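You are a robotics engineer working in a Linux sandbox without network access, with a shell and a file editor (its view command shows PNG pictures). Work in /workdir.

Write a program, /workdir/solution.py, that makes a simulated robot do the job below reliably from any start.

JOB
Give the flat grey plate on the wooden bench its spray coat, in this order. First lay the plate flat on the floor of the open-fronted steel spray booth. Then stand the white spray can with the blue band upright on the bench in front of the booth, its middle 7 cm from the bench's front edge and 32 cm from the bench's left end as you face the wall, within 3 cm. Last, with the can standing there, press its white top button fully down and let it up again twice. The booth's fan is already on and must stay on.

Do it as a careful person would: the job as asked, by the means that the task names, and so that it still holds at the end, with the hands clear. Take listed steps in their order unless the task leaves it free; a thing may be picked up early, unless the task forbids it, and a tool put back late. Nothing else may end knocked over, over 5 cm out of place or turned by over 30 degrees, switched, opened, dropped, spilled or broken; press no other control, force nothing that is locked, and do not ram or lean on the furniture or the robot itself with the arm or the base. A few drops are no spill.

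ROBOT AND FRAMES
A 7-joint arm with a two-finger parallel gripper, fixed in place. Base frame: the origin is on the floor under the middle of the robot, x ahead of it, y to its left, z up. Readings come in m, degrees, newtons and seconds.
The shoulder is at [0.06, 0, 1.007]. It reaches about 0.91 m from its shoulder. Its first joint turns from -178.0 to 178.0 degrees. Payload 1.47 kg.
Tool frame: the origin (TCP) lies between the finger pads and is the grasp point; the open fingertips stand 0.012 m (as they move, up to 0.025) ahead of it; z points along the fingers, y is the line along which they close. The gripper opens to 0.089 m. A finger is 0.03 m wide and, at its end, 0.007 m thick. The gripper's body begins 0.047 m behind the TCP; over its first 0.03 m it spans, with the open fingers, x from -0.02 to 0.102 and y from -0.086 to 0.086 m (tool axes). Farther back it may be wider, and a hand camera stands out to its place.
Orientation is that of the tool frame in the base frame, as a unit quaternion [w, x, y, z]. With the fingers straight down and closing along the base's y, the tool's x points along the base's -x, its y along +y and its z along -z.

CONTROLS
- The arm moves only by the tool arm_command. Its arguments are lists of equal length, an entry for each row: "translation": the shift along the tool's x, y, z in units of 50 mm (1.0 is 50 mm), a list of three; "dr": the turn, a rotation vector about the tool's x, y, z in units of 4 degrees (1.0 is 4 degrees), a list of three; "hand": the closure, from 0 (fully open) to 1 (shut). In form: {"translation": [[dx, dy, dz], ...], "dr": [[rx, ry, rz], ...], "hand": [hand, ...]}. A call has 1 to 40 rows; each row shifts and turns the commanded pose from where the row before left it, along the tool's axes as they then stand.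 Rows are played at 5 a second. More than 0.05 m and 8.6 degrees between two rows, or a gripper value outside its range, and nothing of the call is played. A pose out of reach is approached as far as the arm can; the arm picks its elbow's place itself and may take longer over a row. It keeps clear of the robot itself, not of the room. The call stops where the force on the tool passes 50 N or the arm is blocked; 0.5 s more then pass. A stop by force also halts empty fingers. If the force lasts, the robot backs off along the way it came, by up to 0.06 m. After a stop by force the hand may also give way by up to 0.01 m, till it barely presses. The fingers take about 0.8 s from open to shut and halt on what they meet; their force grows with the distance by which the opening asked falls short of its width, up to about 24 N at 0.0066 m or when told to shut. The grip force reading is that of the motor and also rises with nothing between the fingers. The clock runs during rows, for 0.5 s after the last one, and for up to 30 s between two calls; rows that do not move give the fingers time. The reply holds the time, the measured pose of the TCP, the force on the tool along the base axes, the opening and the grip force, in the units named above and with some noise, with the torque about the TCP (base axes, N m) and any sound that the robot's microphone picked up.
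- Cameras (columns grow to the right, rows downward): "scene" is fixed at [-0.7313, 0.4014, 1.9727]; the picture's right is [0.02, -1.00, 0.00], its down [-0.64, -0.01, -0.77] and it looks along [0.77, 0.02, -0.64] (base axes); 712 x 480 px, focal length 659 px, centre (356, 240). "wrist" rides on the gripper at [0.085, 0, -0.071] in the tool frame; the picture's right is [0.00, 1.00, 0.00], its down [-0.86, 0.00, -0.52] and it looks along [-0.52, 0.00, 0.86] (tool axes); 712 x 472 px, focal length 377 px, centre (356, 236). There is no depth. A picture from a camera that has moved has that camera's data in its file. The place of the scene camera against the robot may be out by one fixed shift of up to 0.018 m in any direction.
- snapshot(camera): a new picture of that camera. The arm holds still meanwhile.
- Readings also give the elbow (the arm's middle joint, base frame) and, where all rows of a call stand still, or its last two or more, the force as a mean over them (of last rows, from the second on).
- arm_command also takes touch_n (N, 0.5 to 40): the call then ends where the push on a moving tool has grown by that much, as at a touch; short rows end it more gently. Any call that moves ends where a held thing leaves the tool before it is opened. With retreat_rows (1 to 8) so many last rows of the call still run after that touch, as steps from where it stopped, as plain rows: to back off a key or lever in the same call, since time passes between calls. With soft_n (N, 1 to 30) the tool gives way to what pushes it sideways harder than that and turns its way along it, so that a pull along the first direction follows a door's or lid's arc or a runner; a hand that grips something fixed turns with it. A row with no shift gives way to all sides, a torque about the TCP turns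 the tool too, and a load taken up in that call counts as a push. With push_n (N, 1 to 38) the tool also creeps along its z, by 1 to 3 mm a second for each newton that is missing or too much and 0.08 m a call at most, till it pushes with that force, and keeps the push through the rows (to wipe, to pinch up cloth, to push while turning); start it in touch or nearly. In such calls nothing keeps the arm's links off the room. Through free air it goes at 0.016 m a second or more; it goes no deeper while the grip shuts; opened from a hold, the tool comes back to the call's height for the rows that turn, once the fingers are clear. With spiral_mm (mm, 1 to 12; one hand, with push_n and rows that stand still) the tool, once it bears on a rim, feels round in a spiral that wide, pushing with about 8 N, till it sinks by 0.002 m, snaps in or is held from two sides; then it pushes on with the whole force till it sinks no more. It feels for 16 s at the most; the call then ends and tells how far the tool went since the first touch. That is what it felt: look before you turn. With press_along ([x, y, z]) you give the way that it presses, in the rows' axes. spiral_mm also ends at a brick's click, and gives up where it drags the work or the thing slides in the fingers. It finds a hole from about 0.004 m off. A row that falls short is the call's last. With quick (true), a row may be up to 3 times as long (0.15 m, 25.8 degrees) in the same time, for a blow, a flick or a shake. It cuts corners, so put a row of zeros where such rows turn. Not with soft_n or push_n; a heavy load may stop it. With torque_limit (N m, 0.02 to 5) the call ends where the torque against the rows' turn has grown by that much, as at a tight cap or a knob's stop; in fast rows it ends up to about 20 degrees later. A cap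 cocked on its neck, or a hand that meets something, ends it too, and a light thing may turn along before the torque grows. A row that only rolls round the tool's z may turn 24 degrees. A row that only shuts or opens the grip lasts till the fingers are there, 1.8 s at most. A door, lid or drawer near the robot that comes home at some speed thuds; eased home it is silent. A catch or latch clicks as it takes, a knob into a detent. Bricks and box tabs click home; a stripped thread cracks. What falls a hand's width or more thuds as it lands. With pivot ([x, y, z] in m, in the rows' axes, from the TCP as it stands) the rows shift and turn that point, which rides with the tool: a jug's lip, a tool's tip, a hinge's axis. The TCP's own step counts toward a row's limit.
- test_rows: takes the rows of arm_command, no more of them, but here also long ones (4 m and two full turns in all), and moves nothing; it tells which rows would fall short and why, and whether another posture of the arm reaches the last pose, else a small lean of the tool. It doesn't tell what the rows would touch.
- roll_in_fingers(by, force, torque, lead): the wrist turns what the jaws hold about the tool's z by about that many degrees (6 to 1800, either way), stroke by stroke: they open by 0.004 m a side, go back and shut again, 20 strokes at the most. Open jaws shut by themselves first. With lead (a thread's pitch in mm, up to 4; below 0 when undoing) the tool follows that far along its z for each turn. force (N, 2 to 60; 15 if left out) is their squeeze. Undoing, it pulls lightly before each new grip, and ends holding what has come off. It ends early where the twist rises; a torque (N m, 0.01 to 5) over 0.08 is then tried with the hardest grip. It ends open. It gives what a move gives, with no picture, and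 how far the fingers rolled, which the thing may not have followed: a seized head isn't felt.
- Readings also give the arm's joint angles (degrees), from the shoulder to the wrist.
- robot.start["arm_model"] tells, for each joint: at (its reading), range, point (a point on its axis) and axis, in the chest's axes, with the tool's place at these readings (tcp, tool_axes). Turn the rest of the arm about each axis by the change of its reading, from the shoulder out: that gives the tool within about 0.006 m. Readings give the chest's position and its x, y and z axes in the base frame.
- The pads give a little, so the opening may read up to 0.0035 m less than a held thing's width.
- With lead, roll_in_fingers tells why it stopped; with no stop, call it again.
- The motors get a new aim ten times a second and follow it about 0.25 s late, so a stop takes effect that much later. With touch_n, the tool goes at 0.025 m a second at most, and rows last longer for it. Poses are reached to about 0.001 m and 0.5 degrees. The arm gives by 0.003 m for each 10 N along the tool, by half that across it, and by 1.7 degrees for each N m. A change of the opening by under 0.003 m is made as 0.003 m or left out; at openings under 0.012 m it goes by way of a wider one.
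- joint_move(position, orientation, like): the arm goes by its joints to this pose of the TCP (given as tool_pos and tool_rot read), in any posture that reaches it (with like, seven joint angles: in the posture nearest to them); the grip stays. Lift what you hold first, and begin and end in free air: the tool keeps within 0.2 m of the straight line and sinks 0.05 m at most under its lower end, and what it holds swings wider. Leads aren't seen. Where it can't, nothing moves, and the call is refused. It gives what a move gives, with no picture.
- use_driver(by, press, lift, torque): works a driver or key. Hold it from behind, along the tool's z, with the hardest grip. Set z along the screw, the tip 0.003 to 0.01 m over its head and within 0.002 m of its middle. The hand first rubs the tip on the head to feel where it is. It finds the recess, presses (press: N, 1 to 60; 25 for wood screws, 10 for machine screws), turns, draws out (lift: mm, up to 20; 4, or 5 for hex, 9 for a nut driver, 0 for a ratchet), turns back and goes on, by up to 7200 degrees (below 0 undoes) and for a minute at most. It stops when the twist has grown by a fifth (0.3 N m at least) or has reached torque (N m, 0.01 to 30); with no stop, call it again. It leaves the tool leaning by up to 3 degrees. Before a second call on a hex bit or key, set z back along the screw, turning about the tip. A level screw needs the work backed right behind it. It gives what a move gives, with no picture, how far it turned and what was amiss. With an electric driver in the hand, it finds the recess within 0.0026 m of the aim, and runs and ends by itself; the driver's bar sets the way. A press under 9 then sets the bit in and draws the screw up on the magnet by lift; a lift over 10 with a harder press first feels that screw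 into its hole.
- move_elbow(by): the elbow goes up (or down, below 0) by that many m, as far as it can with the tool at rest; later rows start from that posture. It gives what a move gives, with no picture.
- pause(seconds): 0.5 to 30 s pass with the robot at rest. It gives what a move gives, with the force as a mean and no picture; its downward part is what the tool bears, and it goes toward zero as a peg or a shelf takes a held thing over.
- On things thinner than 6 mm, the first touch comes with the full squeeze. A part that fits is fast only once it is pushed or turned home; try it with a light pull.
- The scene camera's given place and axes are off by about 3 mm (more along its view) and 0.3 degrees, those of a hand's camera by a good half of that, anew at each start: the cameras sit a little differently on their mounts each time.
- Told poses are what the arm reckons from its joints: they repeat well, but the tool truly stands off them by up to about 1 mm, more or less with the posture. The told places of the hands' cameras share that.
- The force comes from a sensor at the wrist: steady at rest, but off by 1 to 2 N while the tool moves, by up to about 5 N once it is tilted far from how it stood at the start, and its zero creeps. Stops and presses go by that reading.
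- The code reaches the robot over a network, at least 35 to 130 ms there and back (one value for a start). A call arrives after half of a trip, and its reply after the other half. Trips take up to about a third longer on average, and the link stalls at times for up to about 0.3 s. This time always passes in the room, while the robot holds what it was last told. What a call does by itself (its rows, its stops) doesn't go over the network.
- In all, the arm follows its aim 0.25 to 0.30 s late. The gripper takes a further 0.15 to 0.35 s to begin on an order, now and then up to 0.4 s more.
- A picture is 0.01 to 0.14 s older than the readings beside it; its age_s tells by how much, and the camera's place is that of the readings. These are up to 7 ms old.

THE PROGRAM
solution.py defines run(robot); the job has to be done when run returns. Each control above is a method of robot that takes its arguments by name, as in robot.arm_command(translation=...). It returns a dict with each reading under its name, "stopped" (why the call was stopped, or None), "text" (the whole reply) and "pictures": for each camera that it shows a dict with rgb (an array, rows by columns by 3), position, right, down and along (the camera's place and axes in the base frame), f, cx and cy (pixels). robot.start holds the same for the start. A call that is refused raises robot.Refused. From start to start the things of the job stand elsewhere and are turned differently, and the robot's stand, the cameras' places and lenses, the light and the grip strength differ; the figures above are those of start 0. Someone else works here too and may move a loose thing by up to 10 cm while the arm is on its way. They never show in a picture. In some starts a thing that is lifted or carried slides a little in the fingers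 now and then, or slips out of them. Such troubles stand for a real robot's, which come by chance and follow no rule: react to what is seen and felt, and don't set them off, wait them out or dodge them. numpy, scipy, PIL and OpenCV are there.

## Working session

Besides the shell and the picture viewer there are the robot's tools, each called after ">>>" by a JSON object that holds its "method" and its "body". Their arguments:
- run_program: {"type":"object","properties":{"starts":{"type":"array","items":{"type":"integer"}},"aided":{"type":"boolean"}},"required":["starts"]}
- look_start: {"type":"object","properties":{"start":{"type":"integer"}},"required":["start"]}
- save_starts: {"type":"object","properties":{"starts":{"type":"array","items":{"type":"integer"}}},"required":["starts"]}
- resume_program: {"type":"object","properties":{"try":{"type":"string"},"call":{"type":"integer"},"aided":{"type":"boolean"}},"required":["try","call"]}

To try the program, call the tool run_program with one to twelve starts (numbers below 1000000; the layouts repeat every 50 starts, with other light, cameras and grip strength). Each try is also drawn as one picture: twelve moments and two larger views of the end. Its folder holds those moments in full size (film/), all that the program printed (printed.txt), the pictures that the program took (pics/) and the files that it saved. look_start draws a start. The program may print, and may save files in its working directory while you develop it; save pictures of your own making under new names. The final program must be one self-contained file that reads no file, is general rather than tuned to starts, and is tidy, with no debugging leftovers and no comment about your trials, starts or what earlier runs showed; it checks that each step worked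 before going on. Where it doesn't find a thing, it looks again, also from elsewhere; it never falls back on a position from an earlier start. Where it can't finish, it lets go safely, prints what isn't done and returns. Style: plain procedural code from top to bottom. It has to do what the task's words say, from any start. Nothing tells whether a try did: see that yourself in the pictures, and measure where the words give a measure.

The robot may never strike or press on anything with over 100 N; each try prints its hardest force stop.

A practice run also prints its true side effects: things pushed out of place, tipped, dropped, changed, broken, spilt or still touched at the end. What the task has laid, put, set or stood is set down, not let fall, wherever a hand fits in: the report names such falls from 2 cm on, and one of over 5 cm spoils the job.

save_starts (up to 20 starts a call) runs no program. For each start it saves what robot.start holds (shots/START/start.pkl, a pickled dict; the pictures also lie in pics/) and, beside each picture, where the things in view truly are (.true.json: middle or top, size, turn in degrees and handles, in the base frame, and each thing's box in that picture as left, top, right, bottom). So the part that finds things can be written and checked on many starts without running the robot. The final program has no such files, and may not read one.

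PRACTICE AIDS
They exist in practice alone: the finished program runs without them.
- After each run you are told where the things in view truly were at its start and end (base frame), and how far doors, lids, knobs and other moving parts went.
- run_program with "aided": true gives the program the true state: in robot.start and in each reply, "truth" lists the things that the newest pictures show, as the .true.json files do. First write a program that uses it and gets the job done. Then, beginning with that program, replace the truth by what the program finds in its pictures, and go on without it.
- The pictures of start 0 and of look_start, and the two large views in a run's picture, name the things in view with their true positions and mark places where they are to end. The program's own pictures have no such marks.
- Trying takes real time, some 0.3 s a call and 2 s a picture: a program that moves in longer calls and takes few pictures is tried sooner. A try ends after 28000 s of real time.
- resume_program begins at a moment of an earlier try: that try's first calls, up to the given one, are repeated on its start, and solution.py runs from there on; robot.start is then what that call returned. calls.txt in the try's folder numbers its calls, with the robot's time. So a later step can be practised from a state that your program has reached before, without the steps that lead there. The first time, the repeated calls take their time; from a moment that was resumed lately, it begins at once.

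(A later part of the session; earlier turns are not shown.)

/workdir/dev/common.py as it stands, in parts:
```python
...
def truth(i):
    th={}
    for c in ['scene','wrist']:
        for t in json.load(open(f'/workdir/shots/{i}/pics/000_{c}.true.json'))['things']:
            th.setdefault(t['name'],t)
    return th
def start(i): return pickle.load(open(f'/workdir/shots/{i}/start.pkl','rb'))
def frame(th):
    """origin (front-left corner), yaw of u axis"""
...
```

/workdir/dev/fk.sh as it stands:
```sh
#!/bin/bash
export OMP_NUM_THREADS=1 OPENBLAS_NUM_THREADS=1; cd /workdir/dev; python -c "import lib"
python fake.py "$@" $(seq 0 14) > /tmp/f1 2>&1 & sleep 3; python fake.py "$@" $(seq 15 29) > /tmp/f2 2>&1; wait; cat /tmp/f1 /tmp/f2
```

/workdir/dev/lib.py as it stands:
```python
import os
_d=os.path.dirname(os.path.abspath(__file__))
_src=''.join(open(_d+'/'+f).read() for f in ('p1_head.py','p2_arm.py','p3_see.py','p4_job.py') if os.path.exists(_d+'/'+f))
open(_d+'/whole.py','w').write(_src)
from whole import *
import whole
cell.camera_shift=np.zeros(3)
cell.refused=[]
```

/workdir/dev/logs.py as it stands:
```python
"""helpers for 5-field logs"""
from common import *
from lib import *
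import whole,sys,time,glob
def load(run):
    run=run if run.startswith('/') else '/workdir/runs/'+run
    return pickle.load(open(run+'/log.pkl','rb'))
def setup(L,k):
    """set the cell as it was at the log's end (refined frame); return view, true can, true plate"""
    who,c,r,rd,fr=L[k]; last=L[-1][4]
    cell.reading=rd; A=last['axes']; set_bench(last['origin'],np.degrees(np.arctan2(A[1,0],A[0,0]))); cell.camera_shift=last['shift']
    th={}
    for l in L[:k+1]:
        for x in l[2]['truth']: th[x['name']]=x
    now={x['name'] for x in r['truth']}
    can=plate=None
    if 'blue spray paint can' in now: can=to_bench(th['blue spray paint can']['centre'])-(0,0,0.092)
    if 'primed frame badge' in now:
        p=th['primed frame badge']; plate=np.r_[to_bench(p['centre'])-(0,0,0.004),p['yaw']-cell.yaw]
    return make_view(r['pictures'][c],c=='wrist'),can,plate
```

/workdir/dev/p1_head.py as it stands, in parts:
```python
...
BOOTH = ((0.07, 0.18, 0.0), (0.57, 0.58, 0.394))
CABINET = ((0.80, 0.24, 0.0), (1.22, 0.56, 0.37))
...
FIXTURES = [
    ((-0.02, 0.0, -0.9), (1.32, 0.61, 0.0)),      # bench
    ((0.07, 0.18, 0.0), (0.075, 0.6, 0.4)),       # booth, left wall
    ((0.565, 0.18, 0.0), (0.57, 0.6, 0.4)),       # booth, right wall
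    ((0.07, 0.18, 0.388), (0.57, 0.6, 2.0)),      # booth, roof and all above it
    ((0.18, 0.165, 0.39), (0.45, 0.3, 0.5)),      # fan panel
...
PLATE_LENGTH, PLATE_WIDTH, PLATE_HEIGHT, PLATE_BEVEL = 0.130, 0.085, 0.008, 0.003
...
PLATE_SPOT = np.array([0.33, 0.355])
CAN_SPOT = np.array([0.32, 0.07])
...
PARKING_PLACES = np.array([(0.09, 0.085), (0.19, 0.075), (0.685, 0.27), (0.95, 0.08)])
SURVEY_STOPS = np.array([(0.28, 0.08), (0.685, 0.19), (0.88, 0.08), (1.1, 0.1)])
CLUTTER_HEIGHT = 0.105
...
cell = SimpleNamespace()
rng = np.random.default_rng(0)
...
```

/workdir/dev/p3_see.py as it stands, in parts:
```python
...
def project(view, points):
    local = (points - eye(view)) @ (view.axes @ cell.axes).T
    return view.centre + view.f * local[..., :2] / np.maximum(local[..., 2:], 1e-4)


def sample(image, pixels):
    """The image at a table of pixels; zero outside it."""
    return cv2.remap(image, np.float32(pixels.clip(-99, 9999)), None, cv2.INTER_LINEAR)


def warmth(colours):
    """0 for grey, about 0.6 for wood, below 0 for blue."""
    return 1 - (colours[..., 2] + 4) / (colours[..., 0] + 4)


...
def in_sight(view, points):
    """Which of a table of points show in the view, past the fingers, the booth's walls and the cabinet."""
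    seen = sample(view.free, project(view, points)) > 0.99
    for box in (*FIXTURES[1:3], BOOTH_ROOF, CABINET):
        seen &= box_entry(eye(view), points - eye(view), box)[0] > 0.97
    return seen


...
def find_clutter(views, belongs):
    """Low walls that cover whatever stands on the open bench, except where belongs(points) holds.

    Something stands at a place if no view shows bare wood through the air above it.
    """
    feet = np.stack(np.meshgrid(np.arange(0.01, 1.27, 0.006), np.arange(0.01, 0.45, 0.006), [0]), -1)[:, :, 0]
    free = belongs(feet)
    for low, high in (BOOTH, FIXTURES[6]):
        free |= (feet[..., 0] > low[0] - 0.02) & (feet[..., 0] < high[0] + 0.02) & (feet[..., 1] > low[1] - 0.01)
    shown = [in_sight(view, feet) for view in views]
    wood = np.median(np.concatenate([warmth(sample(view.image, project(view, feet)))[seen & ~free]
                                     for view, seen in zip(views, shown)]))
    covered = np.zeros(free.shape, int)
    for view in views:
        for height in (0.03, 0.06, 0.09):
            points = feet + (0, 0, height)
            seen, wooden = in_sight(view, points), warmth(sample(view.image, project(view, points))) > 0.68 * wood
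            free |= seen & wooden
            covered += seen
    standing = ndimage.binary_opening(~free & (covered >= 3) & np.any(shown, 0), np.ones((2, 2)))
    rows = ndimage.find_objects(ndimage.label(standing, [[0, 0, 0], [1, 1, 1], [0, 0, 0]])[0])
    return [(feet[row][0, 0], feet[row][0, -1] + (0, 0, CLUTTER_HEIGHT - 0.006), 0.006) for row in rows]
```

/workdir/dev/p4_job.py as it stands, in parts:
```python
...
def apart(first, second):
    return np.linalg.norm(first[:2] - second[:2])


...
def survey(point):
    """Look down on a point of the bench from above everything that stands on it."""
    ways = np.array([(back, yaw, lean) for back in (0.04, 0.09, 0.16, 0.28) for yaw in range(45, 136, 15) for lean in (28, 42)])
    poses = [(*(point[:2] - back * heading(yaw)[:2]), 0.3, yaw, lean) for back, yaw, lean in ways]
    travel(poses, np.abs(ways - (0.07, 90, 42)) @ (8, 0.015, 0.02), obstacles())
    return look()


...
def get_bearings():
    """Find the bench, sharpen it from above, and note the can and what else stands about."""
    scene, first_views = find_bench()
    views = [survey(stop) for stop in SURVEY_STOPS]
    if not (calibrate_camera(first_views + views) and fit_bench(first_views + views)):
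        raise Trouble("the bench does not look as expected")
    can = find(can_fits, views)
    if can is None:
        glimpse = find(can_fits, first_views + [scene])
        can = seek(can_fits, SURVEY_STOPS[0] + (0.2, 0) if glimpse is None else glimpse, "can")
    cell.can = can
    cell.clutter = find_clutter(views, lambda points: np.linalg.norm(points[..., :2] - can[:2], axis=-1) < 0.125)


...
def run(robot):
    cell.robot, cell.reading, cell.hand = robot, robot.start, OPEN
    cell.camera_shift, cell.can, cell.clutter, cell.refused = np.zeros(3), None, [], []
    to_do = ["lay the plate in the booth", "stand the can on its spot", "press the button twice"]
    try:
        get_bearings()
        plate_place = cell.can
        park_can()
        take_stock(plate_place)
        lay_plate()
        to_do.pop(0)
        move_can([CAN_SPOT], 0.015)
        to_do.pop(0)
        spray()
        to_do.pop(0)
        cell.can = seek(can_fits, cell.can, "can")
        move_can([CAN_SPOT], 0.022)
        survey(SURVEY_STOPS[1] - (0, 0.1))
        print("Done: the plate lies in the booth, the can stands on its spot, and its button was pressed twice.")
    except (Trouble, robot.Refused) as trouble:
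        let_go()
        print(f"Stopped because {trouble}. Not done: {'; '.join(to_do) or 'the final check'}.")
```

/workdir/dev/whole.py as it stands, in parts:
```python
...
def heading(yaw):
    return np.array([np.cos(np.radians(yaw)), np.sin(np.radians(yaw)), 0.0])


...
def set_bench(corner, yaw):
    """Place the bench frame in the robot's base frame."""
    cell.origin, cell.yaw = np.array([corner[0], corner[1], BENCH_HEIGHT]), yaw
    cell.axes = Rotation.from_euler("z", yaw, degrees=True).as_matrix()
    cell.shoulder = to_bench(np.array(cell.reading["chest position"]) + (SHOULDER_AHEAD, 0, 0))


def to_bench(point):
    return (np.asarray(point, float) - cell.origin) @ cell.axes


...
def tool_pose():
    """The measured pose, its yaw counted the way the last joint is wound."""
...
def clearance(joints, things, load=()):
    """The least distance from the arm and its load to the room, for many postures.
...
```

View /workdir/pics/c.png

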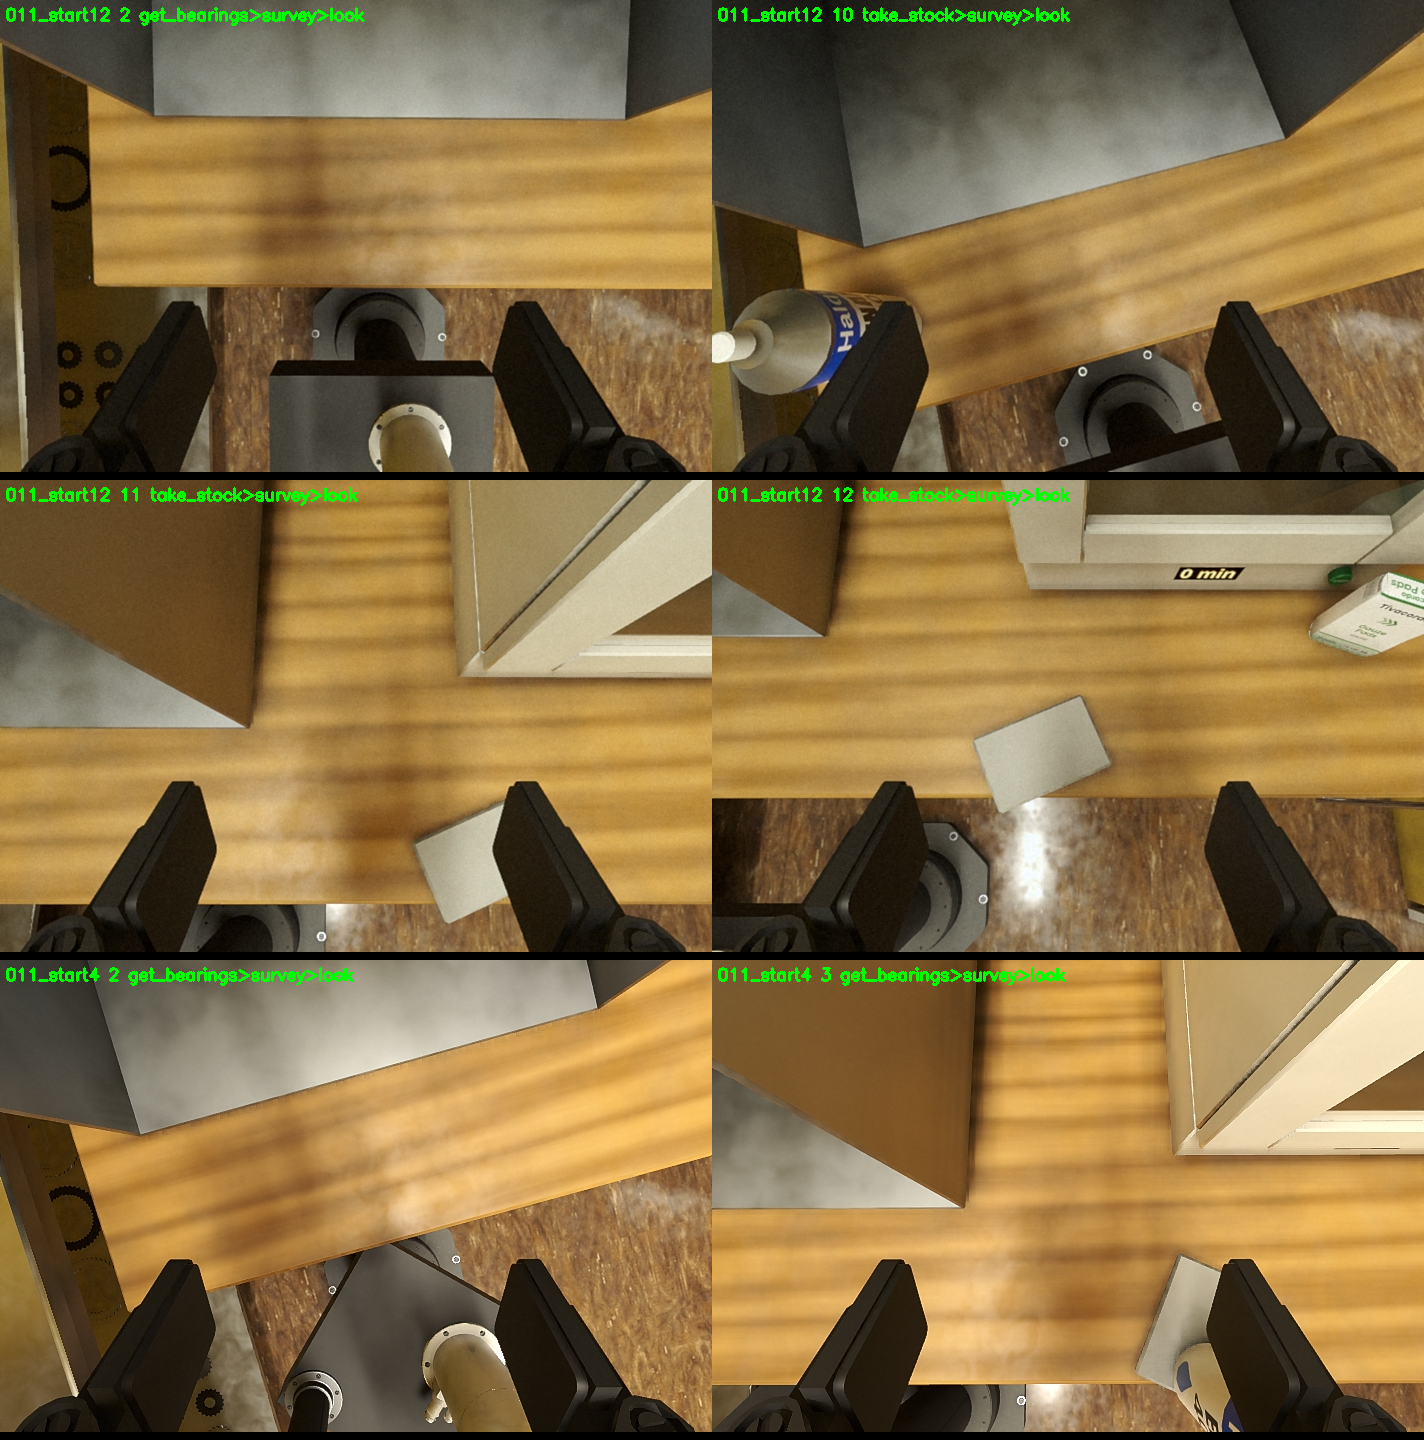

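```bash
cd /workdir/dev; cat > t_clut2.py <<'E'
from logs import *
from scipy import ndimage
def blobs(views, belongs, thr):
    feet = np.stack(np.meshgrid(np.arange(0.01, 1.27, 0.006), np.arange(0.01, 0.45, 0.006), [0]), -1)[:, :, 0]
    free = belongs(feet)
    for low, high in (BOOTH, FIXTURES[6]):
        free |= (feet[..., 0] > low[0] - 0.02) & (feet[..., 0] < high[0] + 0.02) & (feet[..., 1] > low[1] - 0.01)
    shown = [in_sight(view, feet) for view in views]
    wood = np.median(np.concatenate([warmth(sample(view.image, project(view, feet)))[seen & ~free] for view, seen in zip(views, shown)]))
    covered = np.zeros(free.shape, int); most=np.full(free.shape,-9.)
    for view in views:
        for height in (0.03, 0.06, 0.09):
            points = feet + (0, 0, height)
            seen, w = in_sight(view, points), warmth(sample(view.image, project(view, points)))/wood
            most=np.where(seen,np.maximum(most,w),most); covered += seen
    standing = ndimage.binary_opening(~free & (most<thr) & (covered >= 3) & np.any(shown, 0), np.ones((2, 2)))
    lab,n=ndimage.label(standing)
    return wood,[(feet[lab==k].mean(0)[:2].round(2).tolist(),int((lab==k).sum()),round(float(np.median(most[lab==k])),2),round(float(most[lab==k].min()),2),int(np.median(covered[lab==k]))) for k in range(1,n+1)]
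for d in sorted(sum([glob.glob('/workdir/runs/'+a+'_*') for a in sys.argv[1:]],[])):
    L=load(d)
    for who in ('get_bearings>survey','take_stock>survey'):
        ks=[k for k,l in enumerate(L) if l[0].startswith(who)]
        if len(ks)<3: continue
        S=[setup(L,k) for k in ks]; can=[s[1] for s in S if s[1] is not None][-1]; pl=[s[2] for s in S if s[2] is not None][-1]
        def belongs(points):
            if who[0]=='g': return np.linalg.norm(points[...,:2]-can[:2],axis=-1)<0.125
            local = (points - pl[:3]) @ np.array([heading(pl[3]), heading(pl[3] + 90)]).T
            return (np.abs(local) < (PLATE_LENGTH / 2 + 0.012, PLATE_WIDTH / 2 + 0.012)).all(-1) | (np.linalg.norm(points[..., :2] - can[:2], axis=-1) < 0.1)
        w,B=blobs([s[0] for s in S],belongs,0.78)
        print(d[-11:],who[0],'%.2f'%w,B)
E
python -c "import lib"; python t_clut2.py 010 011
```

```text
/010_start1 g 0.57 [([1.03, 0.12], 33, 0.55, 0.23, 6)]
/010_start1 t 0.57 [([1.02, 0.12], 55, 0.42, 0.21, 7)]
010_start13 g 0.62 [([1.11, 0.12], 69, 0.38, 0.29, 6)]
010_start13 t 0.61 [([1.11, 0.12], 69, 0.35, 0.2, 6)]
010_start19 g 0.57 [([1.0, 0.12], 50, 0.43, 0.23, 8)]
010_start19 t 0.57 [([1.0, 0.12], 50, 0.45, 0.21, 8), ([0.57, 0.11], 4, 0.76, 0.75, 5)]
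010_start21 g 0.65 [([1.09, 0.12], 65, 0.45, 0.32, 6)]
010_start21 t 0.65 [([1.09, 0.12], 65, 0.45, 0.32, 6)]
010_start22 g 0.60 [([1.05, 0.12], 58, 0.35, 0.26, 6)]
010_start22 t 0.60 [([1.05, 0.12], 59, 0.35, 0.24, 6)]
/010_start3 g 0.62 [([1.09, 0.12], 66, 0.35, 0.27, 6)]
/010_start3 t 0.62 [([1.09, 0.12], 65, 0.33, 0.28, 6)]
/010_start6 g 0.55 [([1.03, 0.03], 6, 0.77, 0.74, 3), ([1.05, 0.12], 63, 0.22, 0.1, 6)]
/010_start6 t 0.55 [([1.03, 0.02], 13, 0.76, 0.7, 3), ([1.05, 0.12], 63, 0.22, 0.1, 6)]
/010_start7 g 0.62 [([1.12, 0.12], 72, 0.36, 0.21, 6)]
/010_start7 t 0.61 [([1.12, 0.12], 70, 0.37, 0.24, 6)]
/010_start8 g 0.58 [([1.24, 0.12], 68, 0.37, 0.28, 4)]
/010_start8 t 0.58 [([1.24, 0.12], 70, 0.38, 0.29, 4)]
/010_start9 g 0.60 [([1.16, 0.16], 80, 0.3, 0.21, 6)]
/010_start9 t 0.60 [([1.16, 0.16], 83, 0.3, 0.21, 6)]
/011_start0 g 0.57 [([1.02, 0.12], 56, 0.44, 0.18, 7)]
/011_start0 t 0.57 [([1.02, 0.12], 54, 0.42, 0.2, 7)]
011_start10 g 0.59 [([1.16, 0.18], 85, 0.31, 0.24, 6)]
011_start10 t 0.59 [([1.16, 0.18], 85, 0.3, 0.24, 6)]
011_start11 g 0.62 [([1.07, 0.12], 68, 0.38, 0.27, 6)]
011_start11 t 0.62 [([1.07, 0.12], 67, 0.39, 0.28, 9)]
011_start12 g 0.60 [([0.31, 0.03], 8, 0.74, 0.71, 3), ([1.16, 0.18], 84, 0.29, 0.22, 6)]
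011_start12 t 0.60 [([0.31, 0.03], 27, 0.69, 0.59, 3), ([0.31, 0.07], 4, 0.76, 0.76, 3), ([1.16, 0.18], 86, 0.3, 0.22, 9)]
011_start14 g 0.61 [([1.1, 0.12], 69, 0.34, 0.16, 6)]
011_start14 t 0.61 [([1.1, 0.12], 68, 0.35, 0.25, 6)]
011_start15 g 0.61 [([1.11, 0.12], 69, 0.37, 0.26, 6)]
011_start15 t 0.61 [([1.11, 0.12], 68, 0.38, 0.25, 9)]
011_start16 g 0.62 [([1.11, 0.12], 67, 0.35, 0.27, 6)]
011_start16 t 0.62 [([1.11, 0.12], 67, 0.38, 0.27, 7)]
011_start17 g 0.60 [([1.13, 0.12], 71, 0.35, 0.15, 6)]
011_start17 t 0.60 [([1.13, 0.12], 68, 0.34, 0.21, 6)]
011_start19 g 0.57 [([1.0, 0.12], 52, 0.44, 0.22, 8)]
011_start19 t 0.57 [([1.0, 0.12], 50, 0.48, 0.24, 8)]
/011_start2 g 0.58 [([0.31, 0.03], 8, 0.71, 0.66, 3), ([1.09, 0.12], 82, 0.29, 0.21, 6)]
/011_start2 t 0.58 [([1.09, 0.12], 82, 0.29, 0.21, 6)]
/011_start4 g 0.61 [([0.32, 0.03], 41, 0.71, 0.58, 3), ([1.16, 0.08], 69, 0.38, 0.28, 6), ([0.32, 0.08], 6, 0.76, 0.74, 3), ([0.31, 0.11], 8, 0.75, 0.73, 3)]
/011_start4 t 0.61 [([0.3, 0.03], 13, 0.75, 0.71, 3), ([1.16, 0.08], 68, 0.36, 0.27, 8)]
/011_start5 g 0.64 [([1.06, 0.12], 60, 0.36, 0.27, 6)]
/011_start5 t 0.64 [([1.06, 0.12], 63, 0.38, 0.26, 6)]
```

```bash
cd /workdir/dev; cat fake.py; cat lib.py
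```

```text
"""kinematic stand-in: python fake.py [-p seed] ids"""
from common import *
from lib import *
import whole,sys,time,traceback,io,contextlib
class Fake:
    class Refused(Exception): pass
    def __init__(s,i,rng=None,verbose=False):
        st=start(i); th=truth(i); s.o,s.a,_,_=frame(th); cell.reading=st; set_bench(s.o,np.degrees(s.a)); s.start=st
        s.can=to_bench(th['blue spray paint can']['centre'])-(0,0,0.092)
        p=th['primed frame badge']; s.plate=np.r_[to_bench(p['centre'])-(0,0,0.004),p['yaw']-np.degrees(s.a)]
        s.clutter=[]
        B={0:(1.023,0.117),7:(1.122,0.119),15:(1.11,0.119),11:(1.077,0.122),25:(1.162,0.183),4:(1.161,0.085),21:(1.088,0.12),16:(1.109,0.12)}.get(i)
        if B and rng is None:
            G=np.stack(np.meshgrid(np.arange(0.9,1.27,0.006),np.arange(0.01,0.45,0.006),[0]),-1)[:,:,0]
            M=(np.abs((G-(*B,0))@np.array([heading(-20),heading(70)]).T)<(0.038,0.016)).all(-1)
            s.clutter=[(g[m][0],g[m][-1]+(0,0,0.099),0.006) for g,m in zip(G,M) if m.any()]
        if rng is not None: s.shuffle(rng)
        s.init=(s.can.copy(),s.plate.copy())
        s.J=np.array([st['joint angles']],float); s.gap=0.0888; s.held=None; s.clock=0; s.minc=(1,None); s.minel=1; s.verbose=verbose; s.minroom=99; s.calls=0
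    def shuffle(s,rng):
        for _ in range(1000):
            a=rng.uniform(0,360); d=rng.uniform(0,0.1)*heading(a); t=rng.uniform(-90,90)
            p=s.plate+np.r_[d,t]; c=p[:3]+Rotation.from_euler('z',t,degrees=True).apply(s.can-s.plate[:3])
            C=np.array([p[:3]+x*0.065*heading(p[3])+y*0.0425*heading(p[3]+90) for x in(-1,0,1) for y in(-1,0,1)])
            def dist(P): return min(np.linalg.norm(np.maximum(np.maximum(np.array(b[0])[:2]-P[:,:2],P[:,:2]-np.array(b[1])[:2]),0),axis=1).min() for b in (BOOTH,CABINET))
            if p[1]>0.035 and c[1]>0.005 and dist(C)>0.01 and dist(c[None])>0.06 and p[0]<1.1: s.plate,s.can=p,c; return
    def tool(s):
        O,F=link_frames(s.J); return O[0,7],F[0,7],O[0]
    def reply(s,stopped=None,text=''):
        p,R,O=s.tool(); q=Rotation.from_matrix(cell.axes@R).as_quat(); s.calls+=1
        f={None:0,'can':-3.7,'plate':-1.4}[s.held]+getattr(s,'push',0)
        r=dict(s.start,tool_pos=cell.origin+cell.axes@p,tool_rot=[q[3],*q[:3]],wrist_force=[0,0,f],finger_gap=s.gap,stopped=stopped,text=text,clock=s.clock); r['joint angles']=s.J[0].copy()
        return r
    def track(s):
        p,R,O=s.tool()
        if s.held=='can': s.can=p+R@s.rel
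        if s.held=='plate': s.plate=np.r_[p+R@s.rel,np.degrees(np.arctan2(R[0,1],-R[1,1]))]
        c=clearance(s.J,s.clutter)[0]; s.minj2=min(getattr(s,'minj2',0),s.J[0,1])
        if not hasattr(s,'c0'): s.c0=min(0.03,clearance(np.array([s.start['joint angles']]),[])[0]); s.free=False
        if not s.free and c>=s.c0-0.003 and c<0.03: c=1
        else: s.free=s.free or c>=0.03
        if c<s.minc[0]: s.minc=(float(round(c,3)),'>'.join(f.name for f in traceback.extract_stack()[-8:-3]))
        s.minel=min(s.minel,O[3,2]-O[0,2]); s.minroom=min(s.minroom,joint_room(s.J)[0])
    def arm_command(s,translation,dr,hand,touch_n=None):
        assert len(translation)<=40
        p,R,_=s.tool()
        for t,d,h in zip(translation,dr,hand):
            assert np.linalg.norm(t)<=1 and np.linalg.norm(d)*4<=8.6
            p=p+R@np.array(t)*0.05; R=R@Rotation.from_rotvec(np.array(d)*4,degrees=True).as_matrix(); s.clock+=0.2
            stop=None
            if h==1 and s.gap==0:
                if p[2]<0.225: s.push=getattr(s,'push',0)+(0.225-p[2])*1800; p[2]=0.225
                elif p[2]>0.226: s.push=0
            if touch_n:
                low=(p+R@s.rel)[2] if s.held else p[2]-0.012*abs(R[2,2])-0.015*abs(R[2,0])
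                if low<floor_under(p): p[2]+=floor_under(p)-low; stop='touch'
            pose=np.r_[p,np.degrees(np.arctan2(R[0,1],-R[1,1])),np.degrees(np.arctan2(R[2,0],-R[2,2]))]
            s.J,miss=follow(s.J,pose[None],4); s.track()
            if miss[0]>0.003: return s.reply(text='out of reach')
            if stop: return s.reply(stop)
            if h==0: s.gap,s.held=0.0888,None
            elif h==1: s.gap=0
            elif s.held is None:
                s.held='can' if h==CAN_CLOSURE else 'plate'; s.gap=0.0652 if h==CAN_CLOSURE else 0.0848
                s.rel=(getattr(s,s.held)[:3]-p)@R
        return s.reply()
    def joint_move(s,position,orientation,like):
        J0=s.J.copy()
        for k in (0.25,0.5,0.75,1):
            s.J=J0+k*(np.array(like)-J0); s.track()
            if s.held: s.minz=min(getattr(s,'minz',1),getattr(s,s.held)[2]-(0.013 if s.held=='plate' else 0)*0)
        s.clock+=1.0; return s.reply()
    def pause(s,seconds): s.clock+=seconds; return s.reply()
    def move_elbow(s,by):
        p,R,O=s.tool(); pose=np.r_[p,np.degrees(np.arctan2(R[0,1],-R[1,1])),np.degrees(np.arctan2(R[2,0],-R[2,2]))]; z0=O[3,2]
        for _ in range(200):
            O,F=link_frames(s.J); ax=F[0,:7,:,2]*JOINT_SIGNS[:,None]
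            n=np.linalg.svd(np.c_[np.cross(ax,O[0,7]-O[0,:7]),ax].T)[2][-1]
            J,_=follow(s.J+np.array([[2],[-2]])*n,np.array([pose,pose]),2); z=link_frames(J)[0][:,3,2]; k=z.argmax()
            if z[k]<O[0,3,2]+1e-4 or z[k]>z0+by or joint_room(J)[k]<-5: break
            s.J=J[k:k+1]; s.track()
        s.clock+=1.5; return s.reply()
def one(i,rng=None,verbose=False):
    F=Fake(i,rng)
    whole.look=lambda camera='wrist':camera
    whole.can_fits=lambda v,e:[(F.can.copy(),1,99)]; whole.plate_fits=lambda v,e:[(F.plate.copy(),1,99)]
    whole.guess_bench=lambda v:None; whole.fit_bench=lambda v:True; whole.calibrate_camera=lambda v:True
    whole.find_clutter=lambda v,b:F.clutter
    out=io.StringIO(); t=time.time(); F.notes=[]
    T=whole.__dict__.setdefault('_travel',whole.travel); C=whole.__dict__.setdefault('_carry',whole.carry)
    def tr(*a):
        r=T(*a); F.notes.append(f'{sys._getframe(1).f_code.co_name[:9]}({r[3]:.0f},{r[4]:.0f})'); return r
    def ca(*a):
        r=C(*a); F.notes.append(f'->{tool_pose()[3]:.0f}@{tool_pose()[0]:.1f}'); return r
    whole.travel=tr; whole.carry=ca
    with contextlib.redirect_stdout(out): run(F)
    o=out.getvalue().strip()
    print(i,'OK' if o.startswith('Done') else 'FAIL '+o[:70],f'cpu {time.time()-t:.0f} clock {F.clock:.0f} calls {F.calls} minc {F.minc} minz {getattr(F,"minz",0):.3f} elbow {F.minel:.2f} room {F.minroom:.0f} j2 {F.minj2:.0f}',' '.join(n for n in F.notes if n[:6]!='survey' or os.environ.get('SV')),*([x.round(3) for x in F.init] if rng else []),flush=True)
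if __name__=='__main__':
    a=sys.argv[1:]; seed=None
    if a and a[0]=='-p': seed=int(a[1]); a=a[2:]
    for i in [int(x) for x in a] or ids(): one(i,None if seed is None else np.random.default_rng(seed*100+i))
import os
_d=os.path.dirname(os.path.abspath(__file__))
_src=''.join(open(_d+'/'+f).read() for f in ('p1_head.py','p2_arm.py','p3_see.py','p4_job.py') if os.path.exists(_d+'/'+f))
open(_d+'/whole.py','w').write(_src)
from whole import *
import whole
cell.camera_shift=np.zeros(3)
cell.refused=[]
```

```bash
cd /workdir/dev; cat > t_lay.py <<'E'
from common import *
from lib import *
for i in range(30):
    st=start(i); th=truth(i); o,a,_,_=frame(th); cell.reading=st; set_bench(o,np.degrees(a))
    c=to_bench(th['blue spray paint can']['centre']); p=to_bench(th['primed frame badge']['centre'])
    print(i,'yaw %4.0f'%np.degrees(a),'shoulder',cell.shoulder.round(3),'plate',p[:2].round(2),'can',c[:2].round(2),'d spot %.2f d booth %.2f d can %.2f'%(apart(cell.shoulder,CAN_SPOT),apart(cell.shoulder,PLATE_SPOT),apart(cell.shoulder,c)), 'tool',tool_pose()[:3].round(2))
E
python t_lay.py
```

```text
0 yaw  -45 shoulder [ 0.613 -0.288  0.107] plate [0.54 0.06] can [0.49 0.07] d spot 0.46 d booth 0.70 d can 0.38 tool [ 0.42 -0.05  0.37]
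1 yaw  -45 shoulder [ 0.612 -0.238  0.107] plate [0.87 0.16] can [0.88 0.12] d spot 0.42 d booth 0.66 d can 0.45 tool [0.45 0.02 0.37]
2 yaw    0 shoulder [ 0.28  -0.28   0.107] plate [0.66 0.12] can [0.65 0.07] d spot 0.35 d booth 0.64 d can 0.51 tool [ 0.54 -0.09  0.37]
3 yaw  -45 shoulder [ 0.563 -0.238  0.107] plate [0.85 0.16] can [0.87 0.12] d spot 0.39 d booth 0.64 d can 0.47 tool [0.5  0.04 0.4 ]
4 yaw  -45 shoulder [ 0.361 -0.238  0.107] plate [0.81 0.05] can [0.82 0.01] d spot 0.31 d booth 0.59 d can 0.52 tool [0.38 0.09 0.41]
5 yaw  -45 shoulder [ 0.612 -0.338  0.107] plate [0.72 0.11] can [0.67 0.11] d spot 0.50 d booth 0.75 d can 0.45 tool [ 0.44 -0.09  0.37]
6 yaw  -90 shoulder [ 0.57  -0.22   0.107] plate [0.7  0.12] can [0.67 0.15] d spot 0.38 d booth 0.62 d can 0.39 tool [0.72 0.08 0.37]
7 yaw  -45 shoulder [ 0.512 -0.288  0.107] plate [1.   0.11] can [0.96 0.14] d spot 0.41 d booth 0.67 d can 0.62 tool [ 0.73 -0.14  0.37]
8 yaw  -90 shoulder [ 0.57  -0.27   0.107] plate [1.07 0.11] can [1.02 0.11] d spot 0.42 d booth 0.67 d can 0.59 tool [ 0.44 -0.04  0.43]
9 yaw -135 shoulder [ 0.527 -0.237  0.107] plate [0.83 0.07] can [0.88 0.07] d spot 0.37 d booth 0.62 d can 0.47 tool [ 0.39 -0.02  0.37]
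10 yaw -135 shoulder [ 0.528 -0.287  0.107] plate [0.73 0.16] can [0.69 0.15] d spot 0.41 d booth 0.67 d can 0.46 tool [ 0.62 -0.01  0.41]
11 yaw  -45 shoulder [ 0.462 -0.237  0.107] plate [0.84 0.12] can [0.88 0.11] d spot 0.34 d booth 0.61 d can 0.55 tool [0.48 0.07 0.37]
12 yaw  -90 shoulder [ 0.37  -0.27   0.107] plate [0.82 0.05] can [0.85 0.08] d spot 0.34 d booth 0.63 d can 0.59 tool [ 0.31 -0.02  0.37]
13 yaw  -45 shoulder [ 0.563 -0.238  0.107] plate [0.77 0.16] can [0.77 0.11] d spot 0.39 d booth 0.64 d can 0.41 tool [0.37 0.   0.42]
14 yaw  -45 shoulder [ 0.613 -0.288  0.107] plate [0.62 0.11] can [0.6  0.15] d spot 0.46 d booth 0.70 d can 0.44 tool [0.51 0.06 0.37]
15 yaw  -45 shoulder [ 0.462 -0.238  0.107] plate [0.91 0.11] can [0.87 0.1 ] d spot 0.34 d booth 0.61 d can 0.52 tool [0.46 0.08 0.37]
16 yaw  -45 shoulder [ 0.613 -0.288  0.107] plate [0.76 0.08] can [0.76 0.04] d spot 0.46 d booth 0.70 d can 0.36 tool [ 0.86 -0.05  0.37]
17 yaw  -45 shoulder [ 0.562 -0.338  0.107] plate [0.63 0.06] can [0.63 0.01] d spot 0.47 d booth 0.73 d can 0.35 tool [ 0.63 -0.03  0.37]
18 yaw  -45 shoulder [ 0.613 -0.288  0.107] plate [0.57 0.08] can [0.61 0.09] d spot 0.46 d booth 0.70 d can 0.37 tool [ 0.42 -0.05  0.37]
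19 yaw  -45 shoulder [ 0.563 -0.237  0.107] plate [0.49 0.11] can [0.53 0.13] d spot 0.39 d booth 0.64 d can 0.36 tool [ 0.34 -0.01  0.4 ]
20 yaw -135 shoulder [ 0.328 -0.287  0.107] plate [0.74 0.04] can [0.69 0.03] d spot 0.36 d booth 0.64 d can 0.48 tool [ 0.3  -0.02  0.37]
21 yaw  -45 shoulder [ 0.463 -0.237  0.107] plate [0.66 0.23] can [0.7  0.25] d spot 0.34 d booth 0.61 d can 0.54 tool [ 0.63 -0.04  0.37]
22 yaw  -45 shoulder [ 0.613 -0.288  0.107] plate [0.69 0.23] can [0.65 0.22] d spot 0.46 d booth 0.70 d can 0.51 tool [ 0.56 -0.01  0.37]
23 yaw  -90 shoulder [ 0.57  -0.27   0.107] plate [0.51 0.09] can [0.49 0.06] d spot 0.42 d booth 0.67 d can 0.34 tool [ 0.31 -0.15  0.42]
24 yaw  -45 shoulder [ 0.462 -0.237  0.107] plate [0.84 0.1 ] can [0.88 0.08] d spot 0.34 d booth 0.61 d can 0.53 tool [ 0.58 -0.    0.37]
25 yaw    0 shoulder [ 0.38  -0.28   0.107] plate [1.01 0.05] can [0.97 0.04] d spot 0.36 d booth 0.64 d can 0.67 tool [ 0.64 -0.22  0.37]
26 yaw  -90 shoulder [ 0.52  -0.32   0.107] plate [0.66 0.15] can [0.64 0.19] d spot 0.44 d booth 0.70 d can 0.52 tool [ 0.54 -0.06  0.4 ]
27 yaw  -45 shoulder [ 0.562 -0.288  0.107] plate [0.8  0.17] can [0.82 0.13] d spot 0.43 d booth 0.68 d can 0.49 tool [ 0.38 -0.04  0.37]
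28 yaw  -45 shoulder [ 0.412 -0.287  0.107] plate [0.66 0.16] can [0.65 0.2 ] d spot 0.37 d booth 0.65 d can 0.54 tool [ 0.46 -0.02  0.37]
29 yaw  -45 shoulder [ 0.462 -0.237  0.107] plate [0.76 0.17] can [0.76 0.13] d spot 0.34 d booth 0.61 d can 0.47 tool [ 0.6  -0.02  0.43]
```

```bash
cd /workdir/dev; cp p?_*.py bak/; python - <<'E'
s=open('p3_see.py').read()
old=s[s.index('    covered = np.zeros(free.shape, int)'):s.index('    rows = ndimage.find_objects')]
new='''    covered, woodiness = np.zeros(free.shape, int), np.zeros(free.shape)
    for view in views:
        for height in (0.03, 0.06, 0.09):
            points = feet + (0, 0, height)
            seen = in_sight(view, points)
            woodiness = np.maximum(woodiness, seen * warmth(sample(view.image, project(view, points))) / wood)
            covered += seen
    pale = ndimage.binary_opening(~free & (woodiness < 0.68) & (covered >= 3) & np.any(shown, 0), np.ones((2, 2)))
    standing = ndimage.binary_propagation(pale & (woodiness < 0.45) & (covered > 3), mask=pale)
'''
s=s.replace(old,new)
s=s.replace('''    Something stands at a place if no view shows bare wood through the air above it.
''','''    Something stands at a place if no view shows bare wood through the air above it. Glare is told
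    apart by keeping some of the wood's colour and by showing in one view only.
''')
open('p3_see.py','w').write(s)
s=open('p1_head.py').read()
s=s.replace('SURVEY_STOPS = np.array([(0.28, 0.08), (0.685, 0.19), (0.88, 0.08), (1.1, 0.1)])','SURVEY_STOPS = np.array([(0.26, 0.08), (0.47, 0.08), (0.685, 0.19), (0.88, 0.08), (1.1, 0.1)])\nBENCH_MIDDLE = np.array([0.685, 0.09])')
open('p1_head.py','w').write(s)
s=open('p4_job.py').read()
s=s.replace('SURVEY_STOPS[0] + (0.2, 0) if glimpse','BENCH_MIDDLE if glimpse')
s=s.replace('survey(SURVEY_STOPS[1] - (0, 0.1))','survey(BENCH_MIDDLE)')
open('p4_job.py','w').write(s)

s=open('fake.py').read()
s=s.replace('''        if rng is not None: s.shuffle(rng)
''','''        if rng is not None and os.environ.get('SYN'): s.synth(rng)
        elif rng is not None: s.shuffle(rng)
''')
s=s.replace('''    def shuffle(s,rng):''','''    def synth(s,rng):
        J=np.array([s.start['joint angles']],float)
        for _ in range(10000):
            yaw=rng.choice([0,-45,-45,-90,-135]); sh=np.array([rng.uniform(0.26,0.68),rng.uniform(-0.28 if yaw==0 else -0.22,-0.36) if 0 else -rng.uniform(0.28 if yaw==0 else 0.22 if yaw==-90 else 0.237,0.36),0])
            A=Rotation.from_euler('z',yaw,degrees=True).as_matrix(); set_bench(np.array([0.06,0,0])-A@sh,yaw)
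            p=np.r_[rng.uniform(0.25,1.1),rng.uniform(0.04,0.26),0,rng.uniform(0,360)]; c=p[:3]+0.046*heading(p[3])+(0,0,0.008)
            C=np.array([p[:3]+x*0.065*heading(p[3])+y*0.0425*heading(p[3]+90) for x in(-1,0,1) for y in(-1,0,1)])
            def dist(P): return min(np.linalg.norm(np.maximum(np.maximum(np.array(b[0])[:2]-P[:,:2],P[:,:2]-np.array(b[1])[:2]),0),axis=1).min() for b in (BOOTH,CABINET))
            B=(rng.uniform(1.0,1.24),rng.choice([0.12,0.12,0.12,0.085,0.18]))
            if c[1]>0.005 and dist(C)>0.01 and dist(c[None])>0.06 and 0.3<apart(p,sh)<0.72 and apart(np.array(B),p)>0.125 and apart(np.array(B),c)>0.1 and clearance(J,[])[0]>0.02 and apart(sh,PLATE_SPOT)<0.76: break
        s.plate,s.can=p,c; s.note=f'yaw {yaw} sh {sh[:2].round(2)} box {np.round(B,2)}'
        G=np.stack(np.meshgrid(np.arange(0.9,1.27,0.006),np.arange(0.01,0.45,0.006),[0]),-1)[:,:,0]
        M=(np.abs((G-(*B,0))@np.array([heading(-20),heading(70)]).T)<(0.038,0.016)).all(-1)
        s.clutter=[(g[m][0],g[m][-1]+(0,0,0.099),0.006) for g,m in zip(G,M) if m.any()]
    def shuffle(s,rng):''')
s=s.replace("if rng else []),flush=True)","if rng else []),getattr(F,'note',''),flush=True)")
open('fake.py','w').write(s)
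E
python -c "import lib"; sed -i 's/00\[79\]/011/' t_clut.py; python t_clut.py 011; SYN=1 timeout 570 ./fk.sh -p 1 | cut -c1-330
```

```text
0 FAIL Stopped because the hand found no free way. Not done: lay the plate in cpu 18 clock 2 calls 1 minc (1, None) minz 0.000 elbow 0.29 room 14 j2 -17  [0.344 0.218 0.008] [ 0.304  0.194  0.    30.091] yaw -135 sh [ 0.37 -0.32] box [1.01 0.12]
1 OK cpu 7 clock 174 calls 178 minc (0.026, 'spray>hover_over_button>tr>travel>hop') minz 0.015 elbow 0.18 room 14 j2 -52 reach_can(77,35) ->97@0.1 reach_pla(152,10) ->97@0.3 reach_can(142,35) ->148@0.3 hover_ove(148,0) [0.793 0.083 0.008] [  0.753   0.105   0.    332.181] yaw -45 sh [ 0.41 -0.33] box [1.21 0.18]
2 OK cpu 7 clock 221 calls 224 minc (0.022, '<module>>one>run>lay_plate') minz 0.015 elbow 0.12 room 12 j2 -76 reach_can(88,48) ->171@0.1 reach_pla(-65,0) ->227@0.3 reach_can(156,35) ->170@0.3 hover_ove(170,0) [0.805 0.147 0.008] [  0.824   0.105   0.    114.736] yaw -135 sh [ 0.35 -0.27] box [1.2  0.08]
3 OK cpu 6 clock 154 calls 158 minc (0.024, 'run>survey>tr>travel>hop') minz 0.015 elbow 0.14 room 17 j2 -53 reach_can(48,35) ->158@0.1 reach_pla(-15,-10) ->-51@0.3 reach_can(158,35) ->157@0.3 hover_ove(157,0) [0.486 0.108 0.008] [  0.53    0.096   0.    165.362] yaw 0 sh [ 0.26 -0.33] box [1.15 0.12]
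4 FAIL Stopped because the hand found no free way. Not done: lay the plate in cpu 19 clock 12 calls 11 minc (0.021, '<module>>one>run>let_go>slide_to') minz 0.000 elbow 0.12 room 20 j2 -75  [0.887 0.167 0.008] [  0.9     0.123   0.    106.885] yaw 0 sh [ 0.61 -0.35] box [1.17 0.08]
5 OK cpu 7 clock 173 calls 177 minc (0.024, 'run>survey>tr>travel>hop') minz 0.015 elbow 0.16 room 12 j2 -57 reach_can(103,35) ->165@0.1 reach_pla(74,10) ->75@0.3 reach_can(165,35) ->168@0.3 hover_ove(168,0) [0.693 0.171 0.008] [ 0.681  0.127  0.    74.166] yaw -45 sh [ 0.68 -0.25] box [1.21 0.08]
6 OK cpu 7 clock 184 calls 188 minc (0.026, 'spray>hover_over_button>tr>travel>hop') minz 0.015 elbow 0.13 room 11 j2 -71 reach_can(64,35) ->118@0.1 reach_pla(-9,20) ->51@0.3 reach_can(148,35) ->163@0.3 hover_ove(178,0) [0.836 0.048 0.008] [  0.791   0.055   0.    351.036] yaw -45 sh [ 0.4  -0.24] box [1.04 0.12]
7 FAIL Stopped because the hand found no free way. Not done: lay the plate in cpu 17 clock 12 calls 11 minc (0.032, 'get_bearings>survey>tr>travel>hop') minz 0.000 elbow 0.15 room 21 j2 -70  [0.915 0.169 0.008] [ 0.875  0.148  0.    27.552] yaw 0 sh [ 0.46 -0.32] box [1.1  0.08]
8 FAIL Stopped because the hand found no free way. Not done: press the button cpu 38 clock 216 calls 211 minc (0.007, 'move_can>reach_can>tr>travel>hop') minz 0.015 elbow 0.08 room 10 j2 -85 reach_can(126,48) ->116@1.0 reach_pla(27,0) ->77@0.3 reach_can(11,35) ->180@0.3 [0.589 0.114 0.008] [ 0.548  0.093  0.    27.301] yaw 0 sh 
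9 FAIL Stopped because the hand found no free way. Not done: press the button cpu 23 clock 198 calls 194 minc (0.021, 'take_stock>survey>tr>travel>hop') minz 0.015 elbow 0.11 room 15 j2 -78 reach_can(89,35) ->91@0.7 reach_pla(101,10) ->106@0.3 reach_can(91,35) ->178@0.3 [0.995 0.101 0.008] [  1.003   0.056   0.    100.66 ] yaw 0
10 OK cpu 7 clock 176 calls 180 minc (0.024, 'run>survey>tr>travel>hop') minz 0.015 elbow 0.18 room 18 j2 -57 reach_can(74,35) ->163@0.1 reach_pla(135,10) ->117@0.3 reach_can(163,35) ->156@0.3 hover_ove(156,0) [0.71  0.061 0.008] [  0.677   0.093   0.    315.488] yaw -45 sh [ 0.48 -0.32] box [1.02 0.18]
11 OK cpu 8 clock 184 calls 188 minc (0.008, 'one>run>lay_plate>reach_plate>slide_to') minz 0.015 elbow 0.21 room 14 j2 -56 reach_can(101,35) ->106@0.1 reach_pla(69,20) ->58@0.3 reach_can(136,35) ->133@0.3 hover_ove(133,0) [0.675 0.256 0.008] [ 0.658  0.213  0.    68.536] yaw -45 sh [ 0.31 -0.28] box [1.19 0.12]
12 FAIL Stopped because the hand found no free way. Not done: lay the plate in cpu 20 clock 13 calls 12 minc (0.032, 'get_bearings>survey>tr>travel>hop') minz 0.000 elbow 0.13 room 21 j2 -74  [0.219 0.058 0.008] [  0.265   0.057   0.    178.724] yaw 0 sh [ 0.61 -0.34] box [1.2  0.12]
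13 FAIL Stopped because the hand found no free way. Not done: lay the plate in cpu 8 clock 104 calls 103 minc (-0.002, 'move_can>carry_can>ca>carry>hop') minz 0.017 elbow 0.22 room 16 j2 -46 reach_can(64,35) ->101@0.1 [1.069 0.126 0.008] [  1.044   0.164   0.    303.319] yaw -90 sh [ 0.68 -0.32] box [1.04 0.12]
14 OK cpu 7 clock 161 calls 165 minc (0.021, 'lay_plate>reach_plate>tr>travel>hop') minz 0.014 elbow 0.21 room 18 j2 -55 reach_can(159,35) ->167@0.1 reach_pla(6,-20) ->236@0.3 reach_can(167,35) ->172@0.3 hover_ove(172,0) [0.391 0.097 0.008] [  0.437   0.101   0.    185.553] yaw -90 sh [ 0.44 -0.24] box [1.   0.18]
15 OK cpu 7 clock 200 calls 204 minc (0.024, 'run>survey>tr>travel>hop') minz 0.014 elbow 0.15 room 17 j2 -62 reach_can(68,35) ->78@0.1 reach_pla(42,0) ->61@0.3 reach_can(108,35) ->88@0.3 hover_ove(28,0) [0.982 0.071 0.008] [ 0.948  0.04   0.    42.413] yaw -90 sh [ 0.51 -0.3 ] box [1.15 0.08]
16 OK cpu 7 clock 162 calls 166 minc (0.026, 'take_stock>survey>tr>travel>hop') minz 0.015 elbow 0.15 room 18 j2 -60 reach_can(95,35) ->98@0.1 reach_pla(-17,0) ->-40@0.3 reach_can(113,35) ->56@0.3 hover_ove(26,0) [0.563 0.066 0.008] [  0.519   0.079   0.    342.905] yaw -135 sh [ 0.39 -0.3 ] box [1.23 0.12]
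17 OK cpu 6 clock 180 calls 183 minc (0.024, 'run>survey>tr>travel>hop') minz 0.015 elbow 0.17 room 16 j2 -52 reach_can(97,48) ->170@0.1 reach_pla(120,20) ->111@0.3 reach_can(155,35) ->154@0.3 hover_ove(154,0) [0.808 0.141 0.008] [  0.831   0.101   0.    119.999] yaw -45 sh [ 0.6  -0.34] box [1.16 0.12]
18 OK cpu 8 clock 201 calls 205 minc (0.024, 'run>survey>tr>travel>hop') minz 0.014 elbow 0.14 room 3 j2 -72 reach_can(71,35) ->154@0.1 reach_pla(97,20) ->101@0.3 reach_can(154,35) ->173@0.3 hover_ove(173,0) [0.973 0.038 0.008] [  0.967   0.083   0.    277.024] yaw -90 sh [ 0.44 -0.22] box [1.19 0.18]
19 FAIL Stopped because the hand found no free way. Not done: lay the plate in cpu 22 clock 87 calls 86 minc (0.027, 'move_can>carry_can>ca>carry>hop') minz 0.017 elbow 0.06 room 6 j2 -89 reach_can(113,35) ->106@1.0 [0.533 0.124 0.008] [  0.503   0.159   0.    310.532] yaw 0 sh [ 0.59 -0.3 ] box [1.22 0.18]
20 OK cpu 7 clock 185 calls 189 minc (0.021, 'one>run>move_can>reach_can>slide_to') minz 0.015 elbow 0.13 room 5 j2 -74 reach_can(144,35) ->95@0.7 reach_pla(135,0) ->142@0.3 reach_can(95,35) ->133@0.3 hover_ove(178,0) [0.353 0.034 0.008] [  0.32    0.067   0.    314.75 ] yaw 0 sh [ 0.41 -0.32] box [1.03 0.12]
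21 OK cpu 7 clock 179 calls 183 minc (0.023, 'run>survey>tr>travel>hop') minz 0.015 elbow 0.19 room 16 j2 -52 reach_can(81,35) ->80@0.1 reach_pla(106,10) ->110@0.3 reach_can(110,35) ->69@0.3 hover_ove(24,0) [0.756 0.126 0.008] [  0.744   0.171   0.    285.503] yaw -45 sh [ 0.39 -0.34] box [1.11 0.08]
22 FAIL Stopped because the hand found no free way. Not done: lay the plate in cpu 23 clock 2 calls 1 minc (0.071, '<module>>one>run>let_go>slide_to') minz 0.000 elbow 0.29 room 22 j2 -21  [0.782 0.085 0.008] [ 0.742  0.062  0.    29.793] yaw -135 sh [ 0.47 -0.27] box [1.15 0.18]
23 OK cpu 9 clock 154 calls 157 minc (0.024, 'run>survey>tr>travel>hop') minz 0.015 elbow 0.19 room 10 j2 -54 reach_can(112,35) ->162@0.1 reach_pla(112,10) ->71@0.3 reach_can(162,48) ->159@0.3 hover_ove(159,0) [0.424 0.036 0.008] [  0.407   0.079   0.    292.354] yaw 0 sh [ 0.28 -0.3 ] box [1.22 0.08]
24 OK cpu 7 clock 170 calls 174 minc (0.022, 'take_stock>survey>tr>travel>hop') minz 0.015 elbow 0.14 room 15 j2 -63 reach_can(115,35) ->104@0.1 reach_pla(-4,10) ->-35@0.3 reach_can(104,35) ->65@0.3 hover_ove(20,0) [0.577 0.072 0.008] [  0.531   0.075   0.    356.207] yaw -135 sh [ 0.45 -0.28] box [1.06 0.12]
25 OK cpu 10 clock 166 calls 170 minc (0.024, 'run>survey>tr>travel>hop') minz 0.015 elbow 0.16 room 18 j2 -52 reach_can(161,35) ->166@0.1 reach_pla(101,0) ->-33@0.3 reach_can(121,35) ->83@0.3 hover_ove(23,0) [0.411 0.017 0.008] [  0.403   0.062   0.    280.886] yaw -45 sh [ 0.47 -0.28] box [1.19 0.18]
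26 OK cpu 8 clock 211 calls 215 minc (0.019, '<module>>one>run>lay_plate') minz 0.014 elbow 0.15 room 14 j2 -68 reach_can(66,35) ->79@0.1 reach_pla(37,0) ->-31@0.3 reach_can(124,35) ->72@0.3 hover_ove(27,0) [0.949 0.091 0.008] [ 0.913  0.063  0.    37.432] yaw -135 sh [ 0.48 -0.25] box [1.12 0.18]
27 FAIL Stopped because the hand found no free way. Not done: lay the plate in cpu 17 clock 2 calls 1 minc (1, None) minz 0.000 elbow 0.29 room 15 j2 -17  [0.279 0.174 0.008] [  0.322   0.157   0.    158.552] yaw -135 sh [ 0.33 -0.26] box [1.22 0.12]
28 OK cpu 7 clock 173 calls 177 minc (0.022, 'run>survey>tr>travel>hop') minz 0.015 elbow 0.15 room 18 j2 -69 reach_can(148,35) ->150@0.1 reach_pla(31,-10) ->191@0.3 reach_can(165,35) ->172@0.3 hover_ove(172,0) [0.554 0.034 0.008] [  0.593   0.058   0.    211.139] yaw -90 sh [ 0.46 -0.28] box [1.22 0.08]
29 OK cpu 8 clock 168 calls 172 minc (0.021, 'run>survey>tr>travel>hop') minz 0.015 elbow 0.13 room 11 j2 -60 reach_can(126,35) ->124@0.1 reach_pla(250,-10) ->275@0.3 reach_can(169,35) ->167@0.3 hover_ove(167,0) [0.533 0.041 0.008] [  0.549   0.084   0.    249.824] yaw -135 sh [ 0.57 -0.33] box [1.09 0.18]
```

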